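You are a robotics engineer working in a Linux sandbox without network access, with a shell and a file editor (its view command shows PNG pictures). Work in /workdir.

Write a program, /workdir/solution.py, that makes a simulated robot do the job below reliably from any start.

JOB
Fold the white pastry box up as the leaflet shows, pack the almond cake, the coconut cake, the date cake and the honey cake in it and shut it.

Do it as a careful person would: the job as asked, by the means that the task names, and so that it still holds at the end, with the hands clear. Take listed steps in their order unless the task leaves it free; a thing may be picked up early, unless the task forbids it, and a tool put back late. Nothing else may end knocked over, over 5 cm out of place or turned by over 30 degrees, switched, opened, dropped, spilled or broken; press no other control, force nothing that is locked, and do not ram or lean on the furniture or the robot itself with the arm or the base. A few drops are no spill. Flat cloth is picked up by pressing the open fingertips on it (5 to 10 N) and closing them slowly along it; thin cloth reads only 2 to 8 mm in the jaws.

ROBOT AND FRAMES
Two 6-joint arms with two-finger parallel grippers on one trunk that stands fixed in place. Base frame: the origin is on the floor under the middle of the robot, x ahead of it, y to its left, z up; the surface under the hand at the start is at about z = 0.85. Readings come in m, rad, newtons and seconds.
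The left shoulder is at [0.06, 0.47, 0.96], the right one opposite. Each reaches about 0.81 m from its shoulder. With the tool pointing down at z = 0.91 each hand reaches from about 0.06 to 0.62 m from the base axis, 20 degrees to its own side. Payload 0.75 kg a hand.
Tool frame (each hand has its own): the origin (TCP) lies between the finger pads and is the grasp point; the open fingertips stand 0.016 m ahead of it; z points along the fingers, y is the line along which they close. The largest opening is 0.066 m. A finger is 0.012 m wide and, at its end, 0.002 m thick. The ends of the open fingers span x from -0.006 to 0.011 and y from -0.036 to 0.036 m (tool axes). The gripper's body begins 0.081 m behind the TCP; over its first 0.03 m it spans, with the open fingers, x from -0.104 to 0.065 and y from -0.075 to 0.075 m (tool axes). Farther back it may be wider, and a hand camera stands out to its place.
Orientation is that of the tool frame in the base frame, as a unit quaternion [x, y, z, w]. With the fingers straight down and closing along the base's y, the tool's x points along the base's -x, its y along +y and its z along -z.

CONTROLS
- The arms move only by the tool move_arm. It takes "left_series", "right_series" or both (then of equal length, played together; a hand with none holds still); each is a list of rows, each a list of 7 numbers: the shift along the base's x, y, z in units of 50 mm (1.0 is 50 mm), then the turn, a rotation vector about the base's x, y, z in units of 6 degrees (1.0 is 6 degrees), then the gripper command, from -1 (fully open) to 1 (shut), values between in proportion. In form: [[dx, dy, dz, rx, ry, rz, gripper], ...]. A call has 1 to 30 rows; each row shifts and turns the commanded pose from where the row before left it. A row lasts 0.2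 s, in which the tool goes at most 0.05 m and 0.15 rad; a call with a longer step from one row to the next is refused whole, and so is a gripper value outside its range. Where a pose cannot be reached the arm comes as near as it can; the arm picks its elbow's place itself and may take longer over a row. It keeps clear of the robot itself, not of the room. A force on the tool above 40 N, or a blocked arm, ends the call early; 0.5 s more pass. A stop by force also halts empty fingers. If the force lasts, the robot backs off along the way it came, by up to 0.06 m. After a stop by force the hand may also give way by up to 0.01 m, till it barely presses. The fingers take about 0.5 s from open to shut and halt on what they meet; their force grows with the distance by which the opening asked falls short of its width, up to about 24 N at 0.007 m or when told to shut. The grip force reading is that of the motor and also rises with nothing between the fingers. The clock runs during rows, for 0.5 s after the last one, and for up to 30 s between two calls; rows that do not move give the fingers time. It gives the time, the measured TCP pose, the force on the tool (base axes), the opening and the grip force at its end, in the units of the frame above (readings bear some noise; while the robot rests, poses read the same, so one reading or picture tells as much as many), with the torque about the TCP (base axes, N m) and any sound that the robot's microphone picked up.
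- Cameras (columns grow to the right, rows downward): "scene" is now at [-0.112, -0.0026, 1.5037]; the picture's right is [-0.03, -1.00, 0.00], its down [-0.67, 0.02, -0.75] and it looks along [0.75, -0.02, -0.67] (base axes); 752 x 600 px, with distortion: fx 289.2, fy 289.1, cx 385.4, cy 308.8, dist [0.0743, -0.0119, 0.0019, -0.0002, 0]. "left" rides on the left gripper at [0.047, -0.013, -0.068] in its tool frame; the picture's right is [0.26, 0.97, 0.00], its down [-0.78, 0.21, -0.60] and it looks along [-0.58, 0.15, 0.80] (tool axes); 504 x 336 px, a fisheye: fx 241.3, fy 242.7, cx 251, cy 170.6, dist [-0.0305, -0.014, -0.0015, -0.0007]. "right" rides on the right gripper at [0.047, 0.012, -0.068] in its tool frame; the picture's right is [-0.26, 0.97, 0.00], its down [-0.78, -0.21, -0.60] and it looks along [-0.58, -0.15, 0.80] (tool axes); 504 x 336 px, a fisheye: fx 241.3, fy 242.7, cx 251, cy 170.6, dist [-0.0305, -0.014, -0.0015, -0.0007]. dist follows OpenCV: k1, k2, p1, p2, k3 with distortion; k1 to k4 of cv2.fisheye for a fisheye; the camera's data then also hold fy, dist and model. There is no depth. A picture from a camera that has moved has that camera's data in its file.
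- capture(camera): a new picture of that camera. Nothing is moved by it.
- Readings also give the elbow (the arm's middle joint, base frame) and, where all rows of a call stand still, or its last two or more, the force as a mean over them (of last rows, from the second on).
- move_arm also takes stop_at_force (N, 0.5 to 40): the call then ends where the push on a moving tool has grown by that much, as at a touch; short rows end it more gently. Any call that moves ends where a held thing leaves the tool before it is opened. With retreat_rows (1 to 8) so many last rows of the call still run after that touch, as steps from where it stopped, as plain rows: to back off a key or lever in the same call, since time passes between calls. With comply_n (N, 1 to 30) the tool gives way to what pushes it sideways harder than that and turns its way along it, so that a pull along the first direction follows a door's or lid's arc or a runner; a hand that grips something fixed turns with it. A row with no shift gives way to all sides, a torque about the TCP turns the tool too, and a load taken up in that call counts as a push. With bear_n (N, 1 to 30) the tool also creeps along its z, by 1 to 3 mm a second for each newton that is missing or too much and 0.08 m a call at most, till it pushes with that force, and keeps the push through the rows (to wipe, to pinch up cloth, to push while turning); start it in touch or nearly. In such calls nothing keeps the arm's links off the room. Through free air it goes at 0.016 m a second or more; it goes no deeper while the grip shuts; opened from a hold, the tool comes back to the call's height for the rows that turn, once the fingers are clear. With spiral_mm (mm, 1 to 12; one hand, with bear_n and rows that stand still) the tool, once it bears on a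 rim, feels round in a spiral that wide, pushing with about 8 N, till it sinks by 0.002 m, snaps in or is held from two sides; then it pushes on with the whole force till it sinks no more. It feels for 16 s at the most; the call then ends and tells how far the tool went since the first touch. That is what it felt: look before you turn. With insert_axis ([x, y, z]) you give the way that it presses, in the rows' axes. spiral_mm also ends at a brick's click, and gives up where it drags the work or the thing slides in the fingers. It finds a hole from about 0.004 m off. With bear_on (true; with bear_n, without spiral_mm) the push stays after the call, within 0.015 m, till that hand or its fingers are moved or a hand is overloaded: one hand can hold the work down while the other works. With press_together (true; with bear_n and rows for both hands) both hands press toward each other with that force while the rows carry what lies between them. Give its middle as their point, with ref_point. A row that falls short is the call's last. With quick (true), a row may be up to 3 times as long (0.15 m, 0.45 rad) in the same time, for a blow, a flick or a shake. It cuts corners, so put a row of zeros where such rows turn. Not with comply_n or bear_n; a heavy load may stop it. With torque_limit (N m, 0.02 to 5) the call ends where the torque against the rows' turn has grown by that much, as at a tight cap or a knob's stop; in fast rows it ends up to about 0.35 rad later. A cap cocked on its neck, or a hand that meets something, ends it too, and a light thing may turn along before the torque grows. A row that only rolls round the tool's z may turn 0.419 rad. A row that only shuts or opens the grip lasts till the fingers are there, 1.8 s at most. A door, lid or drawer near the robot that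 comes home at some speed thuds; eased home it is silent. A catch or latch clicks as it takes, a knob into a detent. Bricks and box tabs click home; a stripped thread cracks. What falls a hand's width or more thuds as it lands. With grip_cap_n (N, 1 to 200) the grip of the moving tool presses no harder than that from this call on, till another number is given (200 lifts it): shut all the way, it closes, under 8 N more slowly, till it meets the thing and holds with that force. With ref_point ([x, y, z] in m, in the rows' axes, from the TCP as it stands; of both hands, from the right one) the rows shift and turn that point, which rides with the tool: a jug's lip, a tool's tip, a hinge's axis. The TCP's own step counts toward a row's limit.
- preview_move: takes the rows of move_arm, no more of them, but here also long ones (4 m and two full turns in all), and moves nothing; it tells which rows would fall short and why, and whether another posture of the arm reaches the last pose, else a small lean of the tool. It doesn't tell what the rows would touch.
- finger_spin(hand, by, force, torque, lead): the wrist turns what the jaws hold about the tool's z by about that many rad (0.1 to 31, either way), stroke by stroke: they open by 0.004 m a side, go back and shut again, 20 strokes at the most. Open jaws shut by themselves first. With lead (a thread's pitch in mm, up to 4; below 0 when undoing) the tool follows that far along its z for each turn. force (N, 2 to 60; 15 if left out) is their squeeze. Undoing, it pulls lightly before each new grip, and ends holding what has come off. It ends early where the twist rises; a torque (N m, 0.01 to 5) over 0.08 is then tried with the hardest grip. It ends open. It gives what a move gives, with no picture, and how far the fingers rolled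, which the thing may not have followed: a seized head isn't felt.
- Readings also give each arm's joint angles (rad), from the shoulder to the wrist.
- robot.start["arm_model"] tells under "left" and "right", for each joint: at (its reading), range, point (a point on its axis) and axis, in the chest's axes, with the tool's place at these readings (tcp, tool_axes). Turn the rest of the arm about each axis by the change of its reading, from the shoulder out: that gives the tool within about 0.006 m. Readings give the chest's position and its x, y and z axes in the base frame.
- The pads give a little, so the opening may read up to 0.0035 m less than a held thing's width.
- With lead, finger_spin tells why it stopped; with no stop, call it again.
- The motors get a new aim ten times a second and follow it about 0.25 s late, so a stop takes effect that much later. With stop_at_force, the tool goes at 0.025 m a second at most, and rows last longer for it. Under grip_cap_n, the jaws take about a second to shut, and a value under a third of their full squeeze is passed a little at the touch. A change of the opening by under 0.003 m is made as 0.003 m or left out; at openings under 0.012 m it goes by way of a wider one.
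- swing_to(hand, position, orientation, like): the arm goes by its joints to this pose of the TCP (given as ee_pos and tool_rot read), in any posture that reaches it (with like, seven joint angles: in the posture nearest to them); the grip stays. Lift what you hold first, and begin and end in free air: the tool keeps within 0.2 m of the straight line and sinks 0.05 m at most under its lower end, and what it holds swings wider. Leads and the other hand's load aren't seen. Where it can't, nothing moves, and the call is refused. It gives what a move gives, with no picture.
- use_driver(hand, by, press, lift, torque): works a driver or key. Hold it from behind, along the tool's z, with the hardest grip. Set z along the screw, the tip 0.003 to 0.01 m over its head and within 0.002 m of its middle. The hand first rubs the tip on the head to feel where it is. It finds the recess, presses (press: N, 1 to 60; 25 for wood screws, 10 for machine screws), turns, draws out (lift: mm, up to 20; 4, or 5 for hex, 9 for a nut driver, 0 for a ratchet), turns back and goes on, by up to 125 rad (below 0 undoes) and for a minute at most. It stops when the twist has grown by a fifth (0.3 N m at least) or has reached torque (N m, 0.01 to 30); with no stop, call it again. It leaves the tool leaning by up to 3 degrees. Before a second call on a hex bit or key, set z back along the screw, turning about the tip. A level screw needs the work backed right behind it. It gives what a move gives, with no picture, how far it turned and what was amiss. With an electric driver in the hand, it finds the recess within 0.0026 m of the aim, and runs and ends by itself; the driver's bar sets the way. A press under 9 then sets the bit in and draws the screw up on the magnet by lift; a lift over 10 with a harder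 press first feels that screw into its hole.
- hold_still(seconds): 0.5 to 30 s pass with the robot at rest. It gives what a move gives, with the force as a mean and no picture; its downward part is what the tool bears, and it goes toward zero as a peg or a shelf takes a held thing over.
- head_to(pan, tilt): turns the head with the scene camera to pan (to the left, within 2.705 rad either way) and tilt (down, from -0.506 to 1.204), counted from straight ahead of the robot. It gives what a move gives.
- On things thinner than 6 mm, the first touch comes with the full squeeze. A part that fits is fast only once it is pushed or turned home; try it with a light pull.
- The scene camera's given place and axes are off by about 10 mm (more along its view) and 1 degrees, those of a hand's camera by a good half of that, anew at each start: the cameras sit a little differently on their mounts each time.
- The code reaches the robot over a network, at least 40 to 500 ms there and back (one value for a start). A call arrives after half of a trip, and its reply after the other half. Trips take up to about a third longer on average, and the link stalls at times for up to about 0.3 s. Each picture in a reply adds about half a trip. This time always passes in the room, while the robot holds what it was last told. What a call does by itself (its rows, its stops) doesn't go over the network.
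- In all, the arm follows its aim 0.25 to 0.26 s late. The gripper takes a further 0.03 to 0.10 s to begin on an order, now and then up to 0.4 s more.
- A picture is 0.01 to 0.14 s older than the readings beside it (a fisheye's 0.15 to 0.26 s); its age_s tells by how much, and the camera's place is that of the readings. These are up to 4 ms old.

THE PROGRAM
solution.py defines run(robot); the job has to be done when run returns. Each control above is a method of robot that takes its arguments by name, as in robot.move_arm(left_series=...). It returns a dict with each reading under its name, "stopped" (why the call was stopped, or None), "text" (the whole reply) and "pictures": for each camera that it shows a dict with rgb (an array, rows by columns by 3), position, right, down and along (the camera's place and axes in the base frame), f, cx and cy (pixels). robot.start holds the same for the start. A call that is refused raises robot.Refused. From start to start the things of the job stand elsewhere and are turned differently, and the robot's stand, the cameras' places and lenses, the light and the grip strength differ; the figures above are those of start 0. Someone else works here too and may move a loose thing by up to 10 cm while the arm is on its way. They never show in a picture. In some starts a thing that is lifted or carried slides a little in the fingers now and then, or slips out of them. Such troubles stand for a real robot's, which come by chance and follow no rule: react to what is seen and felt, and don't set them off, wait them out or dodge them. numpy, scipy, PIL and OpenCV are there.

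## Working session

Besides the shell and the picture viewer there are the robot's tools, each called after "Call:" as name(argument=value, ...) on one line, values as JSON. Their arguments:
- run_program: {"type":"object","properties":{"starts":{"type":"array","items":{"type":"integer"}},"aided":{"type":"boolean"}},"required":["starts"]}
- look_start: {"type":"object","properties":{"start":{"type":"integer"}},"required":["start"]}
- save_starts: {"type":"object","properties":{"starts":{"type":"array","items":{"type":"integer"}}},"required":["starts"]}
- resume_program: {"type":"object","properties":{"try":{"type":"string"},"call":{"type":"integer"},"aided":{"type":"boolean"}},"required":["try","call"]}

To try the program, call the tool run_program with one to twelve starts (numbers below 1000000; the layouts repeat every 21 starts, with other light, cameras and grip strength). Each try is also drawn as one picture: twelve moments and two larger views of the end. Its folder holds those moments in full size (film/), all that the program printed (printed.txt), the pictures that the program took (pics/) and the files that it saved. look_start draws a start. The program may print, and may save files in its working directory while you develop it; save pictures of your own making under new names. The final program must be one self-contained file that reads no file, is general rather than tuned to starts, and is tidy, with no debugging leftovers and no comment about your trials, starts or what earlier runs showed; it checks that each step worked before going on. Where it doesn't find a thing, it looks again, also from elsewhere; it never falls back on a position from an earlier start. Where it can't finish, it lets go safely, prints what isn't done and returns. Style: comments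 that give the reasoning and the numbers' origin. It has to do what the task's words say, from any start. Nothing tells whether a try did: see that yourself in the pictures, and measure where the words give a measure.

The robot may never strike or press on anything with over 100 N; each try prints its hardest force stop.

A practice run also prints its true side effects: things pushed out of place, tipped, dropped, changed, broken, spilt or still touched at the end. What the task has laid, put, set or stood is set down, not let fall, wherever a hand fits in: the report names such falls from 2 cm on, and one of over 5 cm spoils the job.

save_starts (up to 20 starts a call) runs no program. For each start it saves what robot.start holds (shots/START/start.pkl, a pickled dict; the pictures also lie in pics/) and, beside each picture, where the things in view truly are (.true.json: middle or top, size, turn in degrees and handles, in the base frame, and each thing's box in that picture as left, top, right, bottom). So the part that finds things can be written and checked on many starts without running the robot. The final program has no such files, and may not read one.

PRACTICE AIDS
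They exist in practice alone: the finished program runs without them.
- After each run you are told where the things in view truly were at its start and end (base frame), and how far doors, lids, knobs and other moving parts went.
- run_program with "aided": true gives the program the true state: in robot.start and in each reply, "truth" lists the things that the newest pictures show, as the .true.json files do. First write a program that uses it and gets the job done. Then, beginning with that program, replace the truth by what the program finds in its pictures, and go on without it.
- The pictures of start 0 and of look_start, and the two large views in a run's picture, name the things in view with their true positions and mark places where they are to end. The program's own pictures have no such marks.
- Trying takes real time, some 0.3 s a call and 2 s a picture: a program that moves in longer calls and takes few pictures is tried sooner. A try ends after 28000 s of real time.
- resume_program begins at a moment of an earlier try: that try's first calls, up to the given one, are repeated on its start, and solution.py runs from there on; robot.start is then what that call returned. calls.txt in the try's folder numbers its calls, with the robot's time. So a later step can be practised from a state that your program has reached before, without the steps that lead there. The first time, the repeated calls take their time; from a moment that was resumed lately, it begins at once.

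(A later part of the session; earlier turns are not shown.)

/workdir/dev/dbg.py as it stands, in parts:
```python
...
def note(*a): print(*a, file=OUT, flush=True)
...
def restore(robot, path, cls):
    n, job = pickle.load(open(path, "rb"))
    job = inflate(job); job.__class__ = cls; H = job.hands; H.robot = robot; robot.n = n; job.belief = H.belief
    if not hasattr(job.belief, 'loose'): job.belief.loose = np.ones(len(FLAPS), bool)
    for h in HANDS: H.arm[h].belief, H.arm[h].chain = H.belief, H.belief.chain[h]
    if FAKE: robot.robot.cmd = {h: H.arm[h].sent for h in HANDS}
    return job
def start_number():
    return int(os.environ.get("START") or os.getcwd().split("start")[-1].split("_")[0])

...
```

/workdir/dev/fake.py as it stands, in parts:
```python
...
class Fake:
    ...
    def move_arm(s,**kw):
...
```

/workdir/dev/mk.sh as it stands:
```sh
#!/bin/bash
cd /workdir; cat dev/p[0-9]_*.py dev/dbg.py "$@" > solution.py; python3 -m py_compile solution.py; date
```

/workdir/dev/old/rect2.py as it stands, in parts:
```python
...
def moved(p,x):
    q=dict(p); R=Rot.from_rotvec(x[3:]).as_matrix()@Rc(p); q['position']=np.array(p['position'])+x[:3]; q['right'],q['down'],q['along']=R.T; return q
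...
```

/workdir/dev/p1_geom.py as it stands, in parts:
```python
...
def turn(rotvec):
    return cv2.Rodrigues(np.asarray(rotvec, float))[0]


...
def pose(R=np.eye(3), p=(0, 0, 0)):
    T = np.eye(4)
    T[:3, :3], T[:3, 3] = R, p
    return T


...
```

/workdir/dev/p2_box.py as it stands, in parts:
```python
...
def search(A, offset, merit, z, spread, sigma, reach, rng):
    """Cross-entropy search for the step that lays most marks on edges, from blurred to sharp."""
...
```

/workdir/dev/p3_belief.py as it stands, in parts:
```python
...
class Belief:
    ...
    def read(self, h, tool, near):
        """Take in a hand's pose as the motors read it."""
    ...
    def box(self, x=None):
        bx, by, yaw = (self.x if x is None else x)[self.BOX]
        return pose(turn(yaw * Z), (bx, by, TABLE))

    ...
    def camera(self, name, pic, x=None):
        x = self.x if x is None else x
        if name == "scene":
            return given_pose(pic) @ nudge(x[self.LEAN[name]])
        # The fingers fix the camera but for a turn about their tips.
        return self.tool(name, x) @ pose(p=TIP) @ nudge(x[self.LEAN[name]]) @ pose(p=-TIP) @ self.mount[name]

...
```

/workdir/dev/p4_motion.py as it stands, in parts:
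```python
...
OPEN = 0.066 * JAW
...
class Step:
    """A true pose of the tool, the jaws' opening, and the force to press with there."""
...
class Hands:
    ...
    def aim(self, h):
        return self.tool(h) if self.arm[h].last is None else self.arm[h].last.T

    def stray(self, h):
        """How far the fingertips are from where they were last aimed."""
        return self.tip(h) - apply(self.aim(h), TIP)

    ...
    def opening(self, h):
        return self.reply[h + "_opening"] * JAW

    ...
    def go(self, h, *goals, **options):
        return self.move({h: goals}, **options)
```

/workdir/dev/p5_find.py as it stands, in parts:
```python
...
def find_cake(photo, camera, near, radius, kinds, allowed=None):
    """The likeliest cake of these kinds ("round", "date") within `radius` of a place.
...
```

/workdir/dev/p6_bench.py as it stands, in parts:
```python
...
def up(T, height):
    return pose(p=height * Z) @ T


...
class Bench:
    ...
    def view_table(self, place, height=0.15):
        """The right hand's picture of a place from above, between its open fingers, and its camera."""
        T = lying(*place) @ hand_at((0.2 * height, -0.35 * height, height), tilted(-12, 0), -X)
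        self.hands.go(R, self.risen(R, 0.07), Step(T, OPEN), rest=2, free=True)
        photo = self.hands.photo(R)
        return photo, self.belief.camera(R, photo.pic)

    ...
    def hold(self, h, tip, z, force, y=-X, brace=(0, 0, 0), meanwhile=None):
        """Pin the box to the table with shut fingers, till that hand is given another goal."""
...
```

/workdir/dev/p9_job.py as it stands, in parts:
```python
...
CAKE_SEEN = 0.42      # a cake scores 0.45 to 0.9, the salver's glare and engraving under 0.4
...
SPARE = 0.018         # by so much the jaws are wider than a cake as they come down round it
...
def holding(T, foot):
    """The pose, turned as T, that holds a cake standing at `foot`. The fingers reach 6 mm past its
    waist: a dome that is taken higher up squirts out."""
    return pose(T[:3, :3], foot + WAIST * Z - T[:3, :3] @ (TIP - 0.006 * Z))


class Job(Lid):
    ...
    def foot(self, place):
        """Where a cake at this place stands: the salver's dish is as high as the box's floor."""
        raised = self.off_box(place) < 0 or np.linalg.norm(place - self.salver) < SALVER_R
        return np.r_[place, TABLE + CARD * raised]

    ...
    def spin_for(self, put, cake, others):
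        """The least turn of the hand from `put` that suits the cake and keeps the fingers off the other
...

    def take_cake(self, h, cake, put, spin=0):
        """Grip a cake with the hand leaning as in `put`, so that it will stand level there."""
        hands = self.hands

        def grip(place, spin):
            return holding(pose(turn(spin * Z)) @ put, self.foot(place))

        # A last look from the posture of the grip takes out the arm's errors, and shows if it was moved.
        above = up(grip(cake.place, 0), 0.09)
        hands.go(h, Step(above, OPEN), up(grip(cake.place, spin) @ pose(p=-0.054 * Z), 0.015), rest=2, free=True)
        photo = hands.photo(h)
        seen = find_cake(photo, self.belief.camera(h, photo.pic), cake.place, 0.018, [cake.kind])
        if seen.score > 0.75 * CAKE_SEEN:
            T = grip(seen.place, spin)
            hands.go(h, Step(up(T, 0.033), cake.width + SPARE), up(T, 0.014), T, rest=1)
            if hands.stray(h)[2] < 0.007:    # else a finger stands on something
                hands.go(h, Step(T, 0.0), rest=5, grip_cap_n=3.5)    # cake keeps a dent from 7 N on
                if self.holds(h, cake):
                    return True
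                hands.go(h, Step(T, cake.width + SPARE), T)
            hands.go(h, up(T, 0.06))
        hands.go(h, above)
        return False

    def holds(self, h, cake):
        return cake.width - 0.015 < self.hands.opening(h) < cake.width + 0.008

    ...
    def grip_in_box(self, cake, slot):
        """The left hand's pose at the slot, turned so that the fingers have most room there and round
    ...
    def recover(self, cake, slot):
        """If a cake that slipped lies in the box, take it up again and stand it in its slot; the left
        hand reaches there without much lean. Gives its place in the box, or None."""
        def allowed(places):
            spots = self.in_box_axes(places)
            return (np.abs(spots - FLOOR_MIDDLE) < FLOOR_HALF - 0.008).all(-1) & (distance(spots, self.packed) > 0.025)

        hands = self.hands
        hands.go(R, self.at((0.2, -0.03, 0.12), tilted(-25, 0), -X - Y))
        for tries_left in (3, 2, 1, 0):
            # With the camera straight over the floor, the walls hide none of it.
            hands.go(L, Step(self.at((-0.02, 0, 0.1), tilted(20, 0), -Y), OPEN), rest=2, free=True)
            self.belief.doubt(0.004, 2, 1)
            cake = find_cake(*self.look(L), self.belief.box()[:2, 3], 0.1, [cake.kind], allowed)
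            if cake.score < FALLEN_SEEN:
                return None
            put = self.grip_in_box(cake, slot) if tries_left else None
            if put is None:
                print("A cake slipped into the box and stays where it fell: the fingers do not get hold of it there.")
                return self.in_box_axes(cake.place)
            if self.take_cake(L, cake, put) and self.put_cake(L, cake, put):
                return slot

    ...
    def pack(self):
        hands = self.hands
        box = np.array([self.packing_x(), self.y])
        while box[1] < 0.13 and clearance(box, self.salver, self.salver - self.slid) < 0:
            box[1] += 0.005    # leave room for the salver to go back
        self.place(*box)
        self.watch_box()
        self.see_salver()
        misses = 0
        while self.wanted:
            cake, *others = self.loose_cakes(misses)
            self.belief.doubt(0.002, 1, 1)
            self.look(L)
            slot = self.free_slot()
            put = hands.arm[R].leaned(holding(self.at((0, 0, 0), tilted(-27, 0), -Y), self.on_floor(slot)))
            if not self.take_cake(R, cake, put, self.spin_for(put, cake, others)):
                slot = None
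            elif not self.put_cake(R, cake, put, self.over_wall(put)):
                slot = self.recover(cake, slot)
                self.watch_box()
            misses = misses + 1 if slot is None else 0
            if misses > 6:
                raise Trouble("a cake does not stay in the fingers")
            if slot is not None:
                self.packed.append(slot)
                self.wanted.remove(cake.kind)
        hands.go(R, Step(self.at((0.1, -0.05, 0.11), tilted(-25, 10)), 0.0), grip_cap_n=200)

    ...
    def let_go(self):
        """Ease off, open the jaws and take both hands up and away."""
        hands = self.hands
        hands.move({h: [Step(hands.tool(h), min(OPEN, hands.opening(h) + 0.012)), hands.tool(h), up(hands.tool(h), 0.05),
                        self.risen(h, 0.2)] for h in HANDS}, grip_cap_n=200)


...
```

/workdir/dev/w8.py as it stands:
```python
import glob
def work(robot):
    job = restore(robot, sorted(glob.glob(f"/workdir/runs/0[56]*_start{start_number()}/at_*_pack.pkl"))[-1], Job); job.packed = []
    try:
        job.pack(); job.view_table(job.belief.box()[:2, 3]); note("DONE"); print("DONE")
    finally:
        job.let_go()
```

```bash
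cd /workdir && ls runs/071_start85 && sed -n '195,275p' runs/071_start85/calls.txt | cut -c1-200
```

```text
calls.txt
film
film.png
pics
printed.txt
solution.py
195 377.4 s move_arm
196 377.5 s capture
197 379.5 s move_arm
198 383.2 s move_arm
199 387.4 s move_arm
200 388.6 s move_arm
201 389.6 s move_arm
202 391.1 s move_arm
203 395.1 s move_arm
204 395.2 s capture
205 395.4 s capture
206 399.6 s move_arm
207 399.6 s capture
208 401.1 s move_arm
209 404.9 s move_arm
210 408.4 s move_arm
211 409.6 s move_arm
212 410.5 s move_arm
213 412.0 s move_arm
214 416.1 s move_arm
215 416.2 s capture
216 416.3 s capture
217 420.5 s move_arm
218 420.6 s capture
219 422.2 s move_arm
220 429.1 s move_arm
221 431.1 s move_arm
222 432.1 s move_arm
223 432.9 s move_arm
224 436.9 s move_arm
225 437.0 s capture
226 437.2 s capture
227 441.4 s move_arm
228 441.5 s capture
229 443.0 s move_arm
230 449.6 s move_arm
231 451.4 s move_arm
232 452.4 s move_arm
233 453.2 s move_arm
234 457.3 s move_arm
235 457.4 s capture
236 457.6 s capture
237 461.8 s move_arm
238 461.9 s capture
239 463.6 s move_arm
240 470.1 s move_arm
241 473.8 s move_arm
242 474.8 s move_arm
243 476.0 s move_arm
244 478.0 s move_arm
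245 481.8 s move_arm
246 481.9 s capture
247 486.1 s move_arm
248 489.0 s move_arm
249 489.1 s capture
250 491.4 s move_arm
251 491.4 s capture
252 491.7 s capture
253 495.8 s move_arm
254 495.9 s capture
255 497.5 s move_arm
256 504.1 s move_arm
257 507.7 s move_arm
258 508.7 s move_arm
259 509.9 s move_arm
260 511.9 s move_arm
261 515.8 s move_arm
262 515.9 s capture
263 520.1 s move_arm
264 522.9 s move_arm
265 523.0 s capture
266 523.2 s capture
267 527.4 s move_arm
268 527.4 s capture
269 528.9 s move_arm
270 535.5 s move_arm
271 537.5 s move_arm
272 538.5 s move_arm
273 539.3 s move_arm
274 543.4 s move_arm
275 543.5 s capture
```

```bash
cd /workdir && cat > dev/x1.py <<'EOF'
import numpy as np
def show(tag, r):
    t = {x["name"]: x for x in r.get("truth", [])}
    s = " ".join(f"{n[:9]}={np.round(np.array(v['centre'])*1000).astype(int).tolist()}" for n, v in t.items() if "honey" in n or "salver" in n)
    print(tag, "pos", np.round(np.array(r["right_ee_pos"]) * 1000, 1), "F", r.get("right_mean force", r["right_ft_force"]), "op", r["right_opening"], "grip", r["right_finger_force"], s, r.get("stopped"))
def run(robot):
    show("start", robot.start)
    r = robot.move_arm(right_series=[[0, 0, 0, 0, 0, 0, 1]] * 6, grip_cap_n=3.5); show("closed", r)
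    r = robot.move_arm(right_series=[[0, 0, 0, 0, 0, 0, 1]] * 6); show("wait", r)
    for k in range(5):
        r = robot.move_arm(right_series=[[0, 0, 0.03, 0, 0, 0, 1]] + [[0, 0, 0, 0, 0, 0, 1]] * 4); show(f"up {1.5 * (k + 1)}", r)
    r = robot.move_arm(right_series=[[0, 0, 0.3, 0, 0, 0, 1]] * 2 + [[0, 0, 0, 0, 0, 0, 1]] * 4); show("lift", r)
EOF
cp dev/x1.py solution.py
```

```text
(no output)
```

Call:
resume_program(try="071_start85", call=219, aided=true)

```text
start 85: the program ran to its end; ended at 441 s after 8 calls; force stops 0; side effects: honey cake is still touched; picture: runs/073_start85/film.png
truly, at the start (base frame, m): white pastry box middle [0.398, 0.069, 0.851], turned -99.0 degrees; almond cake middle [0.426, -0.297, 0.864], turned 99.0 degrees; white pastry box inside top [0.4, 0.069, 0.853], turned -99.0 degrees; coconut cake middle [0.358, -0.248, 0.864], turned 9.0 degrees; date cake middle [0.377, -0.365, 0.863], turned 9.0 degrees; honey cake middle [0.309, -0.316, 0.863], turned 99.0 degrees; box leaflet middle [0.523, 0.516, 0.983], turned -96.0 degrees; cake salver middle [0.367, -0.307, 0.853], turned 54.0 degrees; orange half middle [0.595, -0.425, 0.868], turned 83.0 degrees; white pastry box left front ear middle [0.315, 0.193, 0.851], turned to -0.0 degrees (shut 90.0, open 0.0); white pastry box left side middle [0.416, 0.177, 0.851], turned to 0.0 degrees (shut 90.0, open 0.0); white pastry box right side middle [0.38, -0.039, 0.851], turned to 0.0 degrees (shut 90.0, open 0.0); orange half middle [0.593, -0.509, 0.868], turned 85.0 degrees; white pastry box right back ear middle [0.478, -0.054, 0.851], turned to 0.0 degrees (shut 90.0, open 0.0); orange middle [0.551, -0.601, 0.886]; white pastry box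 right front ear middle [0.28, -0.022, 0.851], turned to -0.0 degrees (shut 90.0, open 0.0)
truly, at the end (base frame, m): white pastry box middle [0.325, 0.03, 0.851], turned -90.0 degrees; almond cake middle [0.303, 0.072, 0.863], turned 100.0 degrees; white pastry box inside top [0.327, 0.03, 0.853], turned -90.0 degrees; coconut cake middle [0.303, 0.014, 0.863], turned 11.0 degrees; date cake middle [0.352, 0.049, 0.862], turned 59.0 degrees; honey cake middle [0.301, -0.318, 0.893], turned 100.0 degrees; cake salver middle [0.375, -0.306, 0.853], turned 55.0 degrees; white pastry box left side middle [0.325, 0.117, 0.874], turned to 89.8 degrees (shut 90.0, open 0.0); white pastry box left front ear middle [0.251, 0.088, 0.874], turned to 89.6 degrees (shut 90.0, open 0.0); white pastry box wall top middle [0.251, 0.03, 0.897], turned to 87.9 degrees (shut 90.0, open 0.0); white pastry box left back ear middle [0.398, 0.092, 0.874], turned to 89.5 degrees (shut 90.0, open 0.0); white pastry box inner wall middle [0.255, 0.03, 0.875], turned to 91.2 degrees (shut 90.0, open 0.0); white pastry box front wall middle [0.248, 0.03, 0.874], turned to 89.4 degrees (shut 90.0, open 0.0); white pastry box left lid wing middle [0.478, 0.113, 0.939], turned to 90.6 degrees (shut 90.0, open 0.0); white pastry box right side middle [0.326, -0.056, 0.874], turned to 89.5 degrees (shut 90.0, open 0.0); white pastry box back wall middle [0.422, 0.031, 0.862], turned to 26.7 degrees (shut 90.0, open 0.0)
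truly, parts that move: white pastry box left front ear turns from 90 (shut) to 0 (open) degrees: -0 at the start, -78.9 to 172 on the way, 89.6 at the end; white pastry box left side turns from 90 (shut) to 0 (open) degrees: 0 at the start, 0 to 161.2 on the way, 89.8 at the end; white pastry box right side turns from 90 (shut) to 0 (open) degrees: 0 at the start, 0 to 161.4 on the way, 89.5 at the end; white pastry box right back ear turns from 90 (shut) to 0 (open) degrees: 0 at the start, -78.9 to 172 on the way, 91.1 at the end; white pastry box right front ear turns from 90 (shut) to 0 (open) degrees: -0 at the start, -78.9 to 172 on the way, 89.6 at the end; white pastry box front wall turns from 90 (shut) to 0 (open) degrees: -0 at the start, -0 to 90.6 on the way, 89.4 at the end; white pastry box wall top turns from 90 (shut) to 0 (open) degrees: -0 at the start, -0 to 89.8 on the way, 87.9 at the end; white pastry box inner wall turns from 90 (shut) to 0 (open) degrees: -0 at the start, -0 to 132.2 on the way, 91.2 at the end
start pos [ 310.2 -316.3  874.8] F [1.3, -0.8, 2.8] op 0.063 grip 0.1 honey cak=[311, -317, 863] cake salv=[369, -307, 853] None
closed pos [ 309.4 -315.4  874.6] F [-2.31, -1.67, 5.01] op 0.0547 grip 3.0 honey cak=[312, -316, 863] cake salv=[371, -307, 853] None
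wait pos [ 309.4 -315.4  874.5] F [-0.12, -1.35, 6.24] op 0.0547 grip 3.1 honey cak=[312, -316, 863] cake salv=[371, -307, 853] None
up 1.5 pos [ 309.4 -315.3  874.5] F [0.14, -0.97, 4.11] op 0.0547 grip 3.0 honey cak=[313, -316, 863] cake salv=[371, -307, 853] None
up 3.0 pos [ 309.3 -315.3  874.5] F [0.93, 0.11, 2.29] op 0.0545 grip 2.5 honey cak=[312, -316, 863] cake salv=[371, -307, 853] None
up 4.5 pos [ 306.5 -315.1  875.2] F [0.13, 0.51, 0.17] op 0.0421 grip 3.1 honey cak=[304, -316, 865] cake salv=[374, -306, 853] None
up 6.0 pos [ 306.  -314.9  875.3] F [0.6, 0.83, -0.27] op 0.0386 grip 2.3 honey cak=[303, -316, 865] cake salv=[375, -306, 853] None
up 7.5 pos [ 305.5 -314.9  875.7] F [2.33, 1.13, -0.82] op 0.0386 grip 1.9 honey cak=[303, -316, 865] cake salv=[375, -306, 853] None
lift pos [ 303.7 -316.1  903.3] F [-0.76, 0.18, -3.92] op 0.0386 grip 2.6 honey cak=[301, -318, 893] cake salv=[375, -306, 853] None
```

```bash
cd /workdir && cat > dev/gripstats.py <<'EOF'
import re, glob, sys
ops, looks = [], []
for f in sorted(sum((glob.glob(f"runs/{p}_start*/out.txt") for p in sys.argv[1:]), [])):
    L = open(f).read().split("\n")
    for i, l in enumerate(L):
        if "take_cake" in l and i + 3 < len(L) and re.match(r"\s+\(\d+\) cake", L[i + 1]) and "take_cake" in L[i + 2]:
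            m = re.match(r"\s+\(\d+\) cake ([\d.]+) (\d*) (\w+) err (-?\d+),(-?\d+)", L[i + 1])
            if not m: continue
            err = (int(m[4]) ** 2 + int(m[5]) ** 2) ** .5
            looks.append((float(m[1]), m[3], round(err)))
            o = re.search(r"F (-?\d+),(-?\d+),(-?\d+) op ([\d.]+)", L[i + 3])
            if o and "take_cake" in L[i + 3] and err < 15: ops.append((m[3], float(o[4]), int(o[3])))
for k in ("almo", "coco", "hone", "date"):
    print(k, "op", sorted(o for n, o, _ in ops if n == k))
    print(k, "look", sorted(s for s, n, e in looks if n == k and e < 15)[:12])
print("false", [(s, n, e) for s, n, e in looks if e >= 15])
EOF
python3 dev/gripstats.py '05[0-9]' '06[0-9]' '07[0-9]'; grep -h -A1 "take_cake" runs/0[567]*/out.txt | grep -E "cake 0\.[0-3]" | sort | head -20
```

```text
almo op [0.0, 0.0, 36.0, 37.8, 37.8, 37.9, 38.3, 38.5, 39.0, 39.0, 39.3, 39.3, 39.4, 39.5, 39.5, 40.0, 40.1, 40.5, 40.7, 40.8, 40.9, 40.9, 41.3, 41.3, 41.4, 41.5, 41.5, 41.7, 41.7, 41.8, 41.9, 42.0, 42.1, 42.8]
almo look [0.45, 0.45, 0.49, 0.49, 0.51, 0.56, 0.58, 0.6, 0.62, 0.62, 0.63, 0.63]
coco op [38.2, 38.2, 38.2, 38.5, 38.7, 38.7, 38.9, 39.0, 39.1, 39.2, 39.5, 40.0, 40.2, 40.7, 40.8, 41.0, 41.1, 41.2, 41.2, 41.3, 41.3, 41.4, 41.5, 41.6, 41.7, 42.0, 42.0, 42.3, 42.4, 42.4, 42.7, 42.7, 43.0]
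coco look [0.39, 0.5, 0.5, 0.53, 0.55, 0.56, 0.58, 0.59, 0.59, 0.6, 0.62, 0.62]
hone op [23.9, 36.2, 36.2, 36.5, 36.5, 37.1, 37.3, 37.8, 38.0, 38.5, 38.7, 38.9, 39.0, 39.0, 39.4, 39.5, 39.5, 39.5, 39.5, 39.5, 39.5, 39.5, 39.6, 39.8, 39.8, 39.8, 39.8, 40.0, 40.0, 40.2, 40.5, 40.7, 41.1]
hone look [0.42, 0.51, 0.52, 0.53, 0.54, 0.54, 0.55, 0.56, 0.56, 0.56, 0.56, 0.56]
date op [26.6, 27.1, 28.8, 29.6, 30.3, 30.5, 30.6, 30.8, 30.8, 30.8, 30.8, 31.0, 31.2, 31.2, 31.3, 31.3, 31.3, 31.4, 31.5, 31.7, 32.1, 32.1, 32.1, 32.1, 32.1, 32.4, 32.5, 32.6, 32.6, 32.6, 32.8, 33.0]
date look [0.66, 0.68, 0.72, 0.73, 0.79, 0.79, 0.8, 0.8, 0.8, 0.81, 0.82, 0.83]
false [(0.73, 'almo', 15), (0.49, 'hone', 21), (0.38, 'hone', 46), (0.34, 'hone', 43), (0.28, 'hone', 54), (0.29, 'hone', 54), (0.33, 'hone', 60), (0.33, 'hone', 71), (0.33, 'hone', 71), (0.33, 'hone', 76), (0.37, 'coco', 63)]
  (196) cake 0.39  coco err -1,0
  (201) cake 0.37  coco err -46,-43
  (241) cake 0.38 25 hone err 23,-40
  (251) cake 0.34 100 hone err 21,-37
  (261) cake 0.28 110 hone err 23,-49
  (267) cake 0.29 110 hone err 23,-49
  (273) cake 0.33 125 hone err 25,-55
  (283) cake 0.33 135 hone err 29,-65
  (293) cake 0.33 135 hone err 29,-65
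  (303) cake 0.33 135 hone err 31,-69
```

```bash
cd /workdir && python3 - <<'EOF'
p = "dev/p9_job.py"; s = open(p).read()
old = s[s.index("    def take_cake("):s.index("    def holds(")]
new = '''    def take_cake(self, h, cake, put, misses, spin=0):
        """Grip a cake with the hand leaning as in `put`, so that it will stand level there."""
        hands = self.hands

        def grip(place, spin):
            return holding(pose(turn(spin * Z)) @ put, self.foot(place))

        # A last look from the posture of the grip takes out the arm's errors, and shows if it was moved.
        above = up(grip(cake.place, 0), 0.09)
        hands.go(h, Step(above, OPEN), up(grip(cake.place, spin) @ pose(p=-0.054 * Z), 0.015), rest=2, free=True)
        photo = hands.photo(h)
        seen = find_cake(photo, self.belief.camera(h, photo.pic), cake.place, 0.018, [cake.kind])
        if seen.score > CAKE_SEEN - 0.03 * min(misses, 3):    # a faint one counts once it was found anew
            T = grip(seen.place, spin)
            hands.go(h, Step(up(T, 0.033), cake.width + SPARE), up(T, 0.014), T, rest=1)
            if hands.stray(h)[2] < 0.007 and self.close_on(h, cake, T):    # else a finger stands on something
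                return True
            hands.go(h, up(T, 0.06))
        hands.go(h, above)
        return False

    def close_on(self, h, cake, T):
        """Shut the jaws gently: cake keeps a dent from 7 N on. Opens them again if they get no hold."""
        hands = self.hands
        hands.go(h, Step(T, 0.0), rest=5, grip_cap_n=3.5)
        # A held cake reads 3 to 10 mm less than its width. Jaws that halt before that rub on the salver.
        for lift in (0.0015, 0.003, 0.0045):
            if hands.opening(h) > cake.width - 0.002:
                hands.go(h, up(T, lift), rest=5)
        if self.holds(h, cake):
            return True
        hands.go(h, Step(hands.aim(h), cake.width + SPARE), hands.aim(h))
        return False

'''
s = s.replace(old, new)
s = s.replace("        for tries_left in (3, 2, 1, 0):\n", "        for misses in range(4):\n")
s = s.replace("self.grip_in_box(cake, slot) if tries_left else None", "self.grip_in_box(cake, slot) if misses < 3 else None")
s = s.replace("self.take_cake(L, cake, put) and", "self.take_cake(L, cake, put, misses) and")
s = s.replace("self.take_cake(R, cake, put, self.spin_for(put, cake, others))", "self.take_cake(R, cake, put, misses, self.spin_for(put, cake, others))")
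open(p, "w").write(s)
EOF
sed -i 's#runs/0\[56\]\*_start#runs/0[567]*_start#' dev/w8.py; cat dev/w7.py; grep -n "take_cake" dev/w*.py
```

```text
# practice only: grips round cakes again and again with offsets, to see where the hold is best
import glob
def work(robot):
    job = restore(robot, glob.glob(f"/workdir/runs/061_start{start_number()}/at_*_pack.pkl")[0], Job); hands = job.hands
    job.watch_box(); job.see_salver()
    put = hands.arm[R].leaned(job.at((0, 0, CARD + GRIP_HEIGHT), tilted(-27, 0), -Y))
    for name in ("coconut cake", "almond cake"):
        place = np.array(things(LOG[-1][3])[name]["centre"][:2]) + (-0.005, -0.007)
        for dz, du in [(0, 0), (-3, 0), (3, 0), (-5, 0), (0, -5), (0, 5), (-3, -5), (-3, 5), (-3, 0), (0, 0)]:
            g = lambda p: moved(put, np.r_[p, TABLE + 0.012])
            hands.go(R, Step(up(g(place) @ pose(p=-0.05 * Z), 0.015), OPEN), rest=2, free=True)
            photo = hands.photo(R); place = find_cake(photo, job.belief.camera(R, photo.pic), place, 0.018, ["round"]).place
            T = pose(p=np.array([0, -du, dz]) / 1000) @ g(place)
            hands.go(R, Step(up(T, 0.03), 0.064), up(T, 0.012), T, rest=1)
            hands.go(R, Step(T, 0.0), rest=5, grip_cap_n=3.5); a = hands.reply; z0 = hands.tip(R)[2]; F = hands.force(R)
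            hands.go(R, up(T, 0.012), rest=2); b = hands.reply; z1 = hands.tip(R)[2]
            hands.photo(R); t = things(LOG[-1][3])
            note(f"G {name[:3]} dz {dz} du {du} tip {z0 * 1000 - 850:.0f} F {vec(F)} op {a['right_opening'] * 1000:.1f} {b['right_opening'] * 1000:.1f} grip {a['right_finger_force']} {b['right_finger_force']} rise {(z1 - z0) * 1000:.0f} cake {t[name]['centre'][2] * 1000 - 864:.0f} tilt {t[name].get('tilt')} salver {vec(np.array(t['cake salver']['centre'][:2]) * 1000) if 'cake salver' in t else ''}")
            hands.go(R, T, T, Step(T, 0.056), rest=1); hands.go(R, up(T, 0.04))
        hands.go(R, up(T, 0.08)); job.view_table(job.salver); 
    job.let_go()
```

```bash
cd /workdir && cat > dev/w9.py <<'EOF'
import glob
def work(robot):
    job = restore(robot, sorted(glob.glob(f"/workdir/runs/0[567]*_start{start_number()}/at_*_pack.pkl"))[-1], Job); job.packed = []
    real = job.loose_cakes
    job.loose_cakes = lambda misses: sorted(real(misses), key=lambda c: np.linalg.norm(c.place - (0.31, -0.316)))
    try:
        job.pack(); job.view_table(job.belief.box()[:2, 3]); note("DONE"); print("DONE")
    finally:
        job.let_go()
EOF
tail -12 dev/dbg.py | head -3; grep -n "def run" -A8 dev/dbg.py; dev/mk.sh dev/w9.py
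```

```text
    def view_shut(self):
        a = _view_shut(self); note(f"  ajar {a:.1f}"); return a
    Lid.view_shut = view_shut
151:def run(robot):
152-    robot = Spy(robot)
153-    try: work(robot)
154-    except Trouble as e:
155-        note("TROUBLE", e); print("TROUBLE", e, caller() if FAKE else "")
156-        if FAKE: raise
157-    finally:
158-        pickle.dump(LOG, open("log.pkl", "wb"))
159-        if FAKE and os.environ.get("LEANS"): print({f"{k[0]} {k[1][0]}": round(v) for k, v in LEANS.items() if v > 38})
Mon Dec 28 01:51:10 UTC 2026
```

Call:
resume_program(try="072_start85", call=165, aided=true)

```text
start 85: the program ran to its end; ended at 434 s after 59 calls; force stops 0; side effects: none; picture: runs/074_start85/film.png
truly, at the start (base frame, m): white pastry box middle [0.398, 0.069, 0.851], turned -99.0 degrees; almond cake middle [0.426, -0.297, 0.864], turned 99.0 degrees; white pastry box inside top [0.4, 0.069, 0.853], turned -99.0 degrees; coconut cake middle [0.358, -0.248, 0.864], turned 9.0 degrees; date cake middle [0.377, -0.365, 0.863], turned 9.0 degrees; honey cake middle [0.309, -0.316, 0.863], turned 99.0 degrees; box leaflet middle [0.523, 0.516, 0.983], turned -96.0 degrees; cake salver middle [0.367, -0.307, 0.853], turned 54.0 degrees; orange half middle [0.595, -0.425, 0.868], turned 83.0 degrees; white pastry box left front ear middle [0.315, 0.193, 0.851], turned to -0.0 degrees (shut 90.0, open 0.0); white pastry box left side middle [0.416, 0.177, 0.851], turned to 0.0 degrees (shut 90.0, open 0.0); white pastry box right side middle [0.38, -0.039, 0.851], turned to 0.0 degrees (shut 90.0, open 0.0); orange half middle [0.593, -0.509, 0.868], turned 85.0 degrees; white pastry box right back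 ear middle [0.478, -0.054, 0.851], turned to 0.0 degrees (shut 90.0, open 0.0); orange middle [0.551, -0.601, 0.886]; white pastry box right front ear middle [0.28, -0.022, 0.851], turned to -0.0 degrees (shut 90.0, open 0.0)
truly, at the end (base frame, m): white pastry box middle [0.326, 0.031, 0.851], turned -90.0 degrees; almond cake middle [0.352, -0.013, 0.863], turned 100.0 degrees; white pastry box inside top [0.328, 0.031, 0.853], turned -90.0 degrees; coconut cake middle [0.354, 0.046, 0.863], turned 11.0 degrees; date cake middle [0.304, 0.013, 0.862], turned 59.0 degrees; honey cake middle [0.303, 0.072, 0.862], turned 101.0 degrees; white pastry box wall top middle [0.253, 0.03, 0.897], turned to 87.2 degrees (shut 90.0, open 0.0); white pastry box inner wall middle [0.257, 0.03, 0.875], turned to 91.8 degrees (shut 90.0, open 0.0); white pastry box front wall middle [0.249, 0.03, 0.874], turned to 89.3 degrees (shut 90.0, open 0.0); white pastry box right side middle [0.327, -0.056, 0.874], turned to 89.0 degrees (shut 90.0, open 0.0); white pastry box left front ear middle [0.252, 0.088, 0.874], turned to 89.6 degrees (shut 90.0, open 0.0); white pastry box left side middle [0.326, 0.117, 0.874], turned to 89.8 degrees (shut 90.0, open 0.0); white pastry box right back ear middle [0.402, -0.03, 0.874], turned to 84.6 degrees (shut 90.0, open 0.0); white pastry box right lid wing middle [0.482, -0.047, 0.938], turned to 98.0 degrees (shut 90.0, open 0.0); white pastry box left back ear middle [0.399, 0.093, 0.874], turned to 89.5 degrees (shut 90.0, open 0.0); white pastry box back wall middle [0.423, 0.032, 0.861], turned to 25.9 degrees (shut 90.0, open 0.0)
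truly, parts that move: white pastry box left front ear turns from 90 (shut) to 0 (open) degrees: -0 at the start, -78.9 to 172 on the way, 89.6 at the end; white pastry box left side turns from 90 (shut) to 0 (open) degrees: 0 at the start, 0 to 161 on the way, 89.8 at the end; white pastry box right side turns from 90 (shut) to 0 (open) degrees: 0 at the start, 0 to 160.9 on the way, 89 at the end; white pastry box right back ear turns from 90 (shut) to 0 (open) degrees: 0 at the start, -78.7 to 172 on the way, 84.6 at the end; white pastry box right front ear turns from 90 (shut) to 0 (open) degrees: -0 at the start, -78.8 to 172 on the way, 89.6 at the end; white pastry box front wall turns from 90 (shut) to 0 (open) degrees: -0 at the start, -0 to 90.6 on the way, 89.3 at the end; white pastry box wall top turns from 90 (shut) to 0 (open) degrees: -0 at the start, -0 to 88.9 on the way, 87.2 at the end; white pastry box inner wall turns from 90 (shut) to 0 (open) degrees: -0 at the start, -0 to 132.2 on the way, 91.8 at the end
DONE
```

```bash
cd /workdir && grep -E "cake|close_on|DONE" runs/074_start85/out.txt | cut -c1-170
```

```text
  salver 0.70 cake err 0,0
  (176) cake 0.83  almo err 8,2
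  (176) cake 0.72 10 date err 3,0 yaw 9.0
  (176) cake 0.71  coco err 5,4
  (176) cake 0.73  hone err 5,4
[178 340s] take_cake:1908 R 366,-17,69 off 2,0,-2 F -1,1,2 op 68.2 |   
  (179) cake 0.68  hone err 5,1
[180 342s] take_cake:1913 R 341,-17,8 off -2,-1,1 F 2,-1,5 op 64.2 | cak=368,-307,853  
[181 348s] close_on:1923 R 340,-18,8 off -2,-1,0 F 2,-2,8 op 61.2 | alm=427,-297,864 cak=368,-306,853 coc=359,-248,864 dat=378,-365,863 hon=310,-316,863  
[182 350s] close_on:1927 R 341,-19,9 off -2,-3,0 F 0,1,-3 op 44.8 | alm=433,-296,864 cak=375,-306,853 coc=364,-247,864 dat=384,-365,863 hon=305,-316,865  
[183 352s] close_on:1927 R 341,-18,10 off -2,-2,0 F 1,-1,0 op 39.7 | alm=436,-295,864 cak=378,-306,853 coc=367,-247,864 dat=387,-364,863  
[184 356s] put_cake:1947 R -48,-24,33 off -2,-5,1 F 2,-1,1 op 39.4 | dat=388,-364,863 hon=301,72,894  
[185 357s] put_cake:1947 R -48,-21,9 off -3,-2,2 F -2,0,2 op 39.4 | hon=303,72,870  
[186 358s] put_cake:1957 R -46,-19,7 off 0,0,0 F -2,1,2 op 50.8 | hon=303,72,862  
[187 360s] put_cake:1958 R -45,-20,82 off 0,-1,-5 F 1,0,-3 op 50.8 |   
  (189) cake 0.78  almo err 8,0
  (189) cake 0.71 15 date err 4,-1 yaw 10.0
  (189) cake 0.71  coco err 5,3
[191 370s] take_cake:1908 R 295,43,71 off -1,3,0 F -1,0,2 op 68.2 | rw=98  
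  (192) cake 0.65  coco err 5,0
[193 372s] take_cake:1913 R 271,40,8 off -4,-1,1 F 0,1,2 op 65.2 |   
[194 375s] close_on:1923 R 271,40,7 off -4,-1,0 F 0,1,3 op 42.7 | coc=364,-247,864  
[195 378s] put_cake:1947 R -22,24,34 off -2,-6,2 F 3,-2,2 op 40.9 | coc=349,45,894  
[196 380s] put_cake:1947 R -23,30,8 off -3,0,1 F -1,0,2 op 40.9 | coc=354,46,868  
[197 381s] put_cake:1957 R -21,29,5 off -1,-1,-2 F -3,2,2 op 52.3 | coc=354,46,863  
[198 382s] put_cake:1958 R -19,29,84 off 1,-1,-3 F 0,-1,-3 op 52.3 | li=22  
  (200) cake 0.81  almo err 8,2
  (200) cake 0.70 10 date err 4,1 yaw 10.0
[202 393s] take_cake:1908 R 406,41,70 off -3,-2,0 F 0,4,0 op 67.8 |   
  (203) cake 0.65 5 date err 4,2 yaw 10.0
[204 396s] take_cake:1913 R 390,61,8 off -1,-1,0 F 1,-1,7 op 54.4 |   
[205 399s] close_on:1923 R 386,59,8 off -5,-3,0 F 0,-1,7 op 31.3 | alm=437,-296,864 cak=379,-306,853 dat=382,-358,863  
[206 403s] put_cake:1947 R 16,-23,29 off 1,-4,-4 F 4,-2,1 op 28.4 | dat=301,8,884  
[207 404s] put_cake:1947 R 11,-20,7 off -3,-1,0 F 0,1,2 op 28.3 | dat=303,13,863  
[208 405s] put_cake:1957 R 12,-20,7 off -2,-1,-1 F -3,1,1 op 40.7 | dat=303,13,862  
[209 407s] put_cake:1958 R 13,-20,84 off -1,-1,-3 F 0,0,-4 op 40.7 |   
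  (211) cake 0.77  almo err 9,3
[213 415s] take_cake:1908 R 348,114,70 off 1,-1,0 F 0,0,2 op 68.2 |   
  (214) cake 0.74  almo err 5,0
[215 417s] take_cake:1913 R 324,111,10 off -2,0,2 F 0,1,5 op 65.1 |   
[216 420s] close_on:1923 R 324,109,7 off -2,-1,0 F 0,1,2 op 41.2 | alm=434,-295,864  
[217 424s] put_cake:1947 R 40,28,32 off 0,-2,0 F 0,1,2 op 41.0 | alm=352,-13,892  
[218 425s] put_cake:1947 R 39,28,8 off -1,-2,1 F -1,2,2 op 41.0 | alm=352,-12,868  
[219 426s] put_cake:1957 R 40,28,7 off -1,-2,0 F -3,1,3 op 52.3 | alm=352,-13,863 dat=304,13,862 rbe=85  
[220 427s] put_cake:1958 R 38,28,83 off -2,-2,-4 F 0,0,-3 op 52.3 |   
DONE
```

```bash
cd /workdir && cat dev/p[0-9]_*.py > solution.py && python3 -m py_compile solution.py && cp solution.py keep/prod_075.py && awk 'length > 130 {print FILENAME": "FNR": "length}' solution.py
```

```text
solution.py: 1966: 131
```

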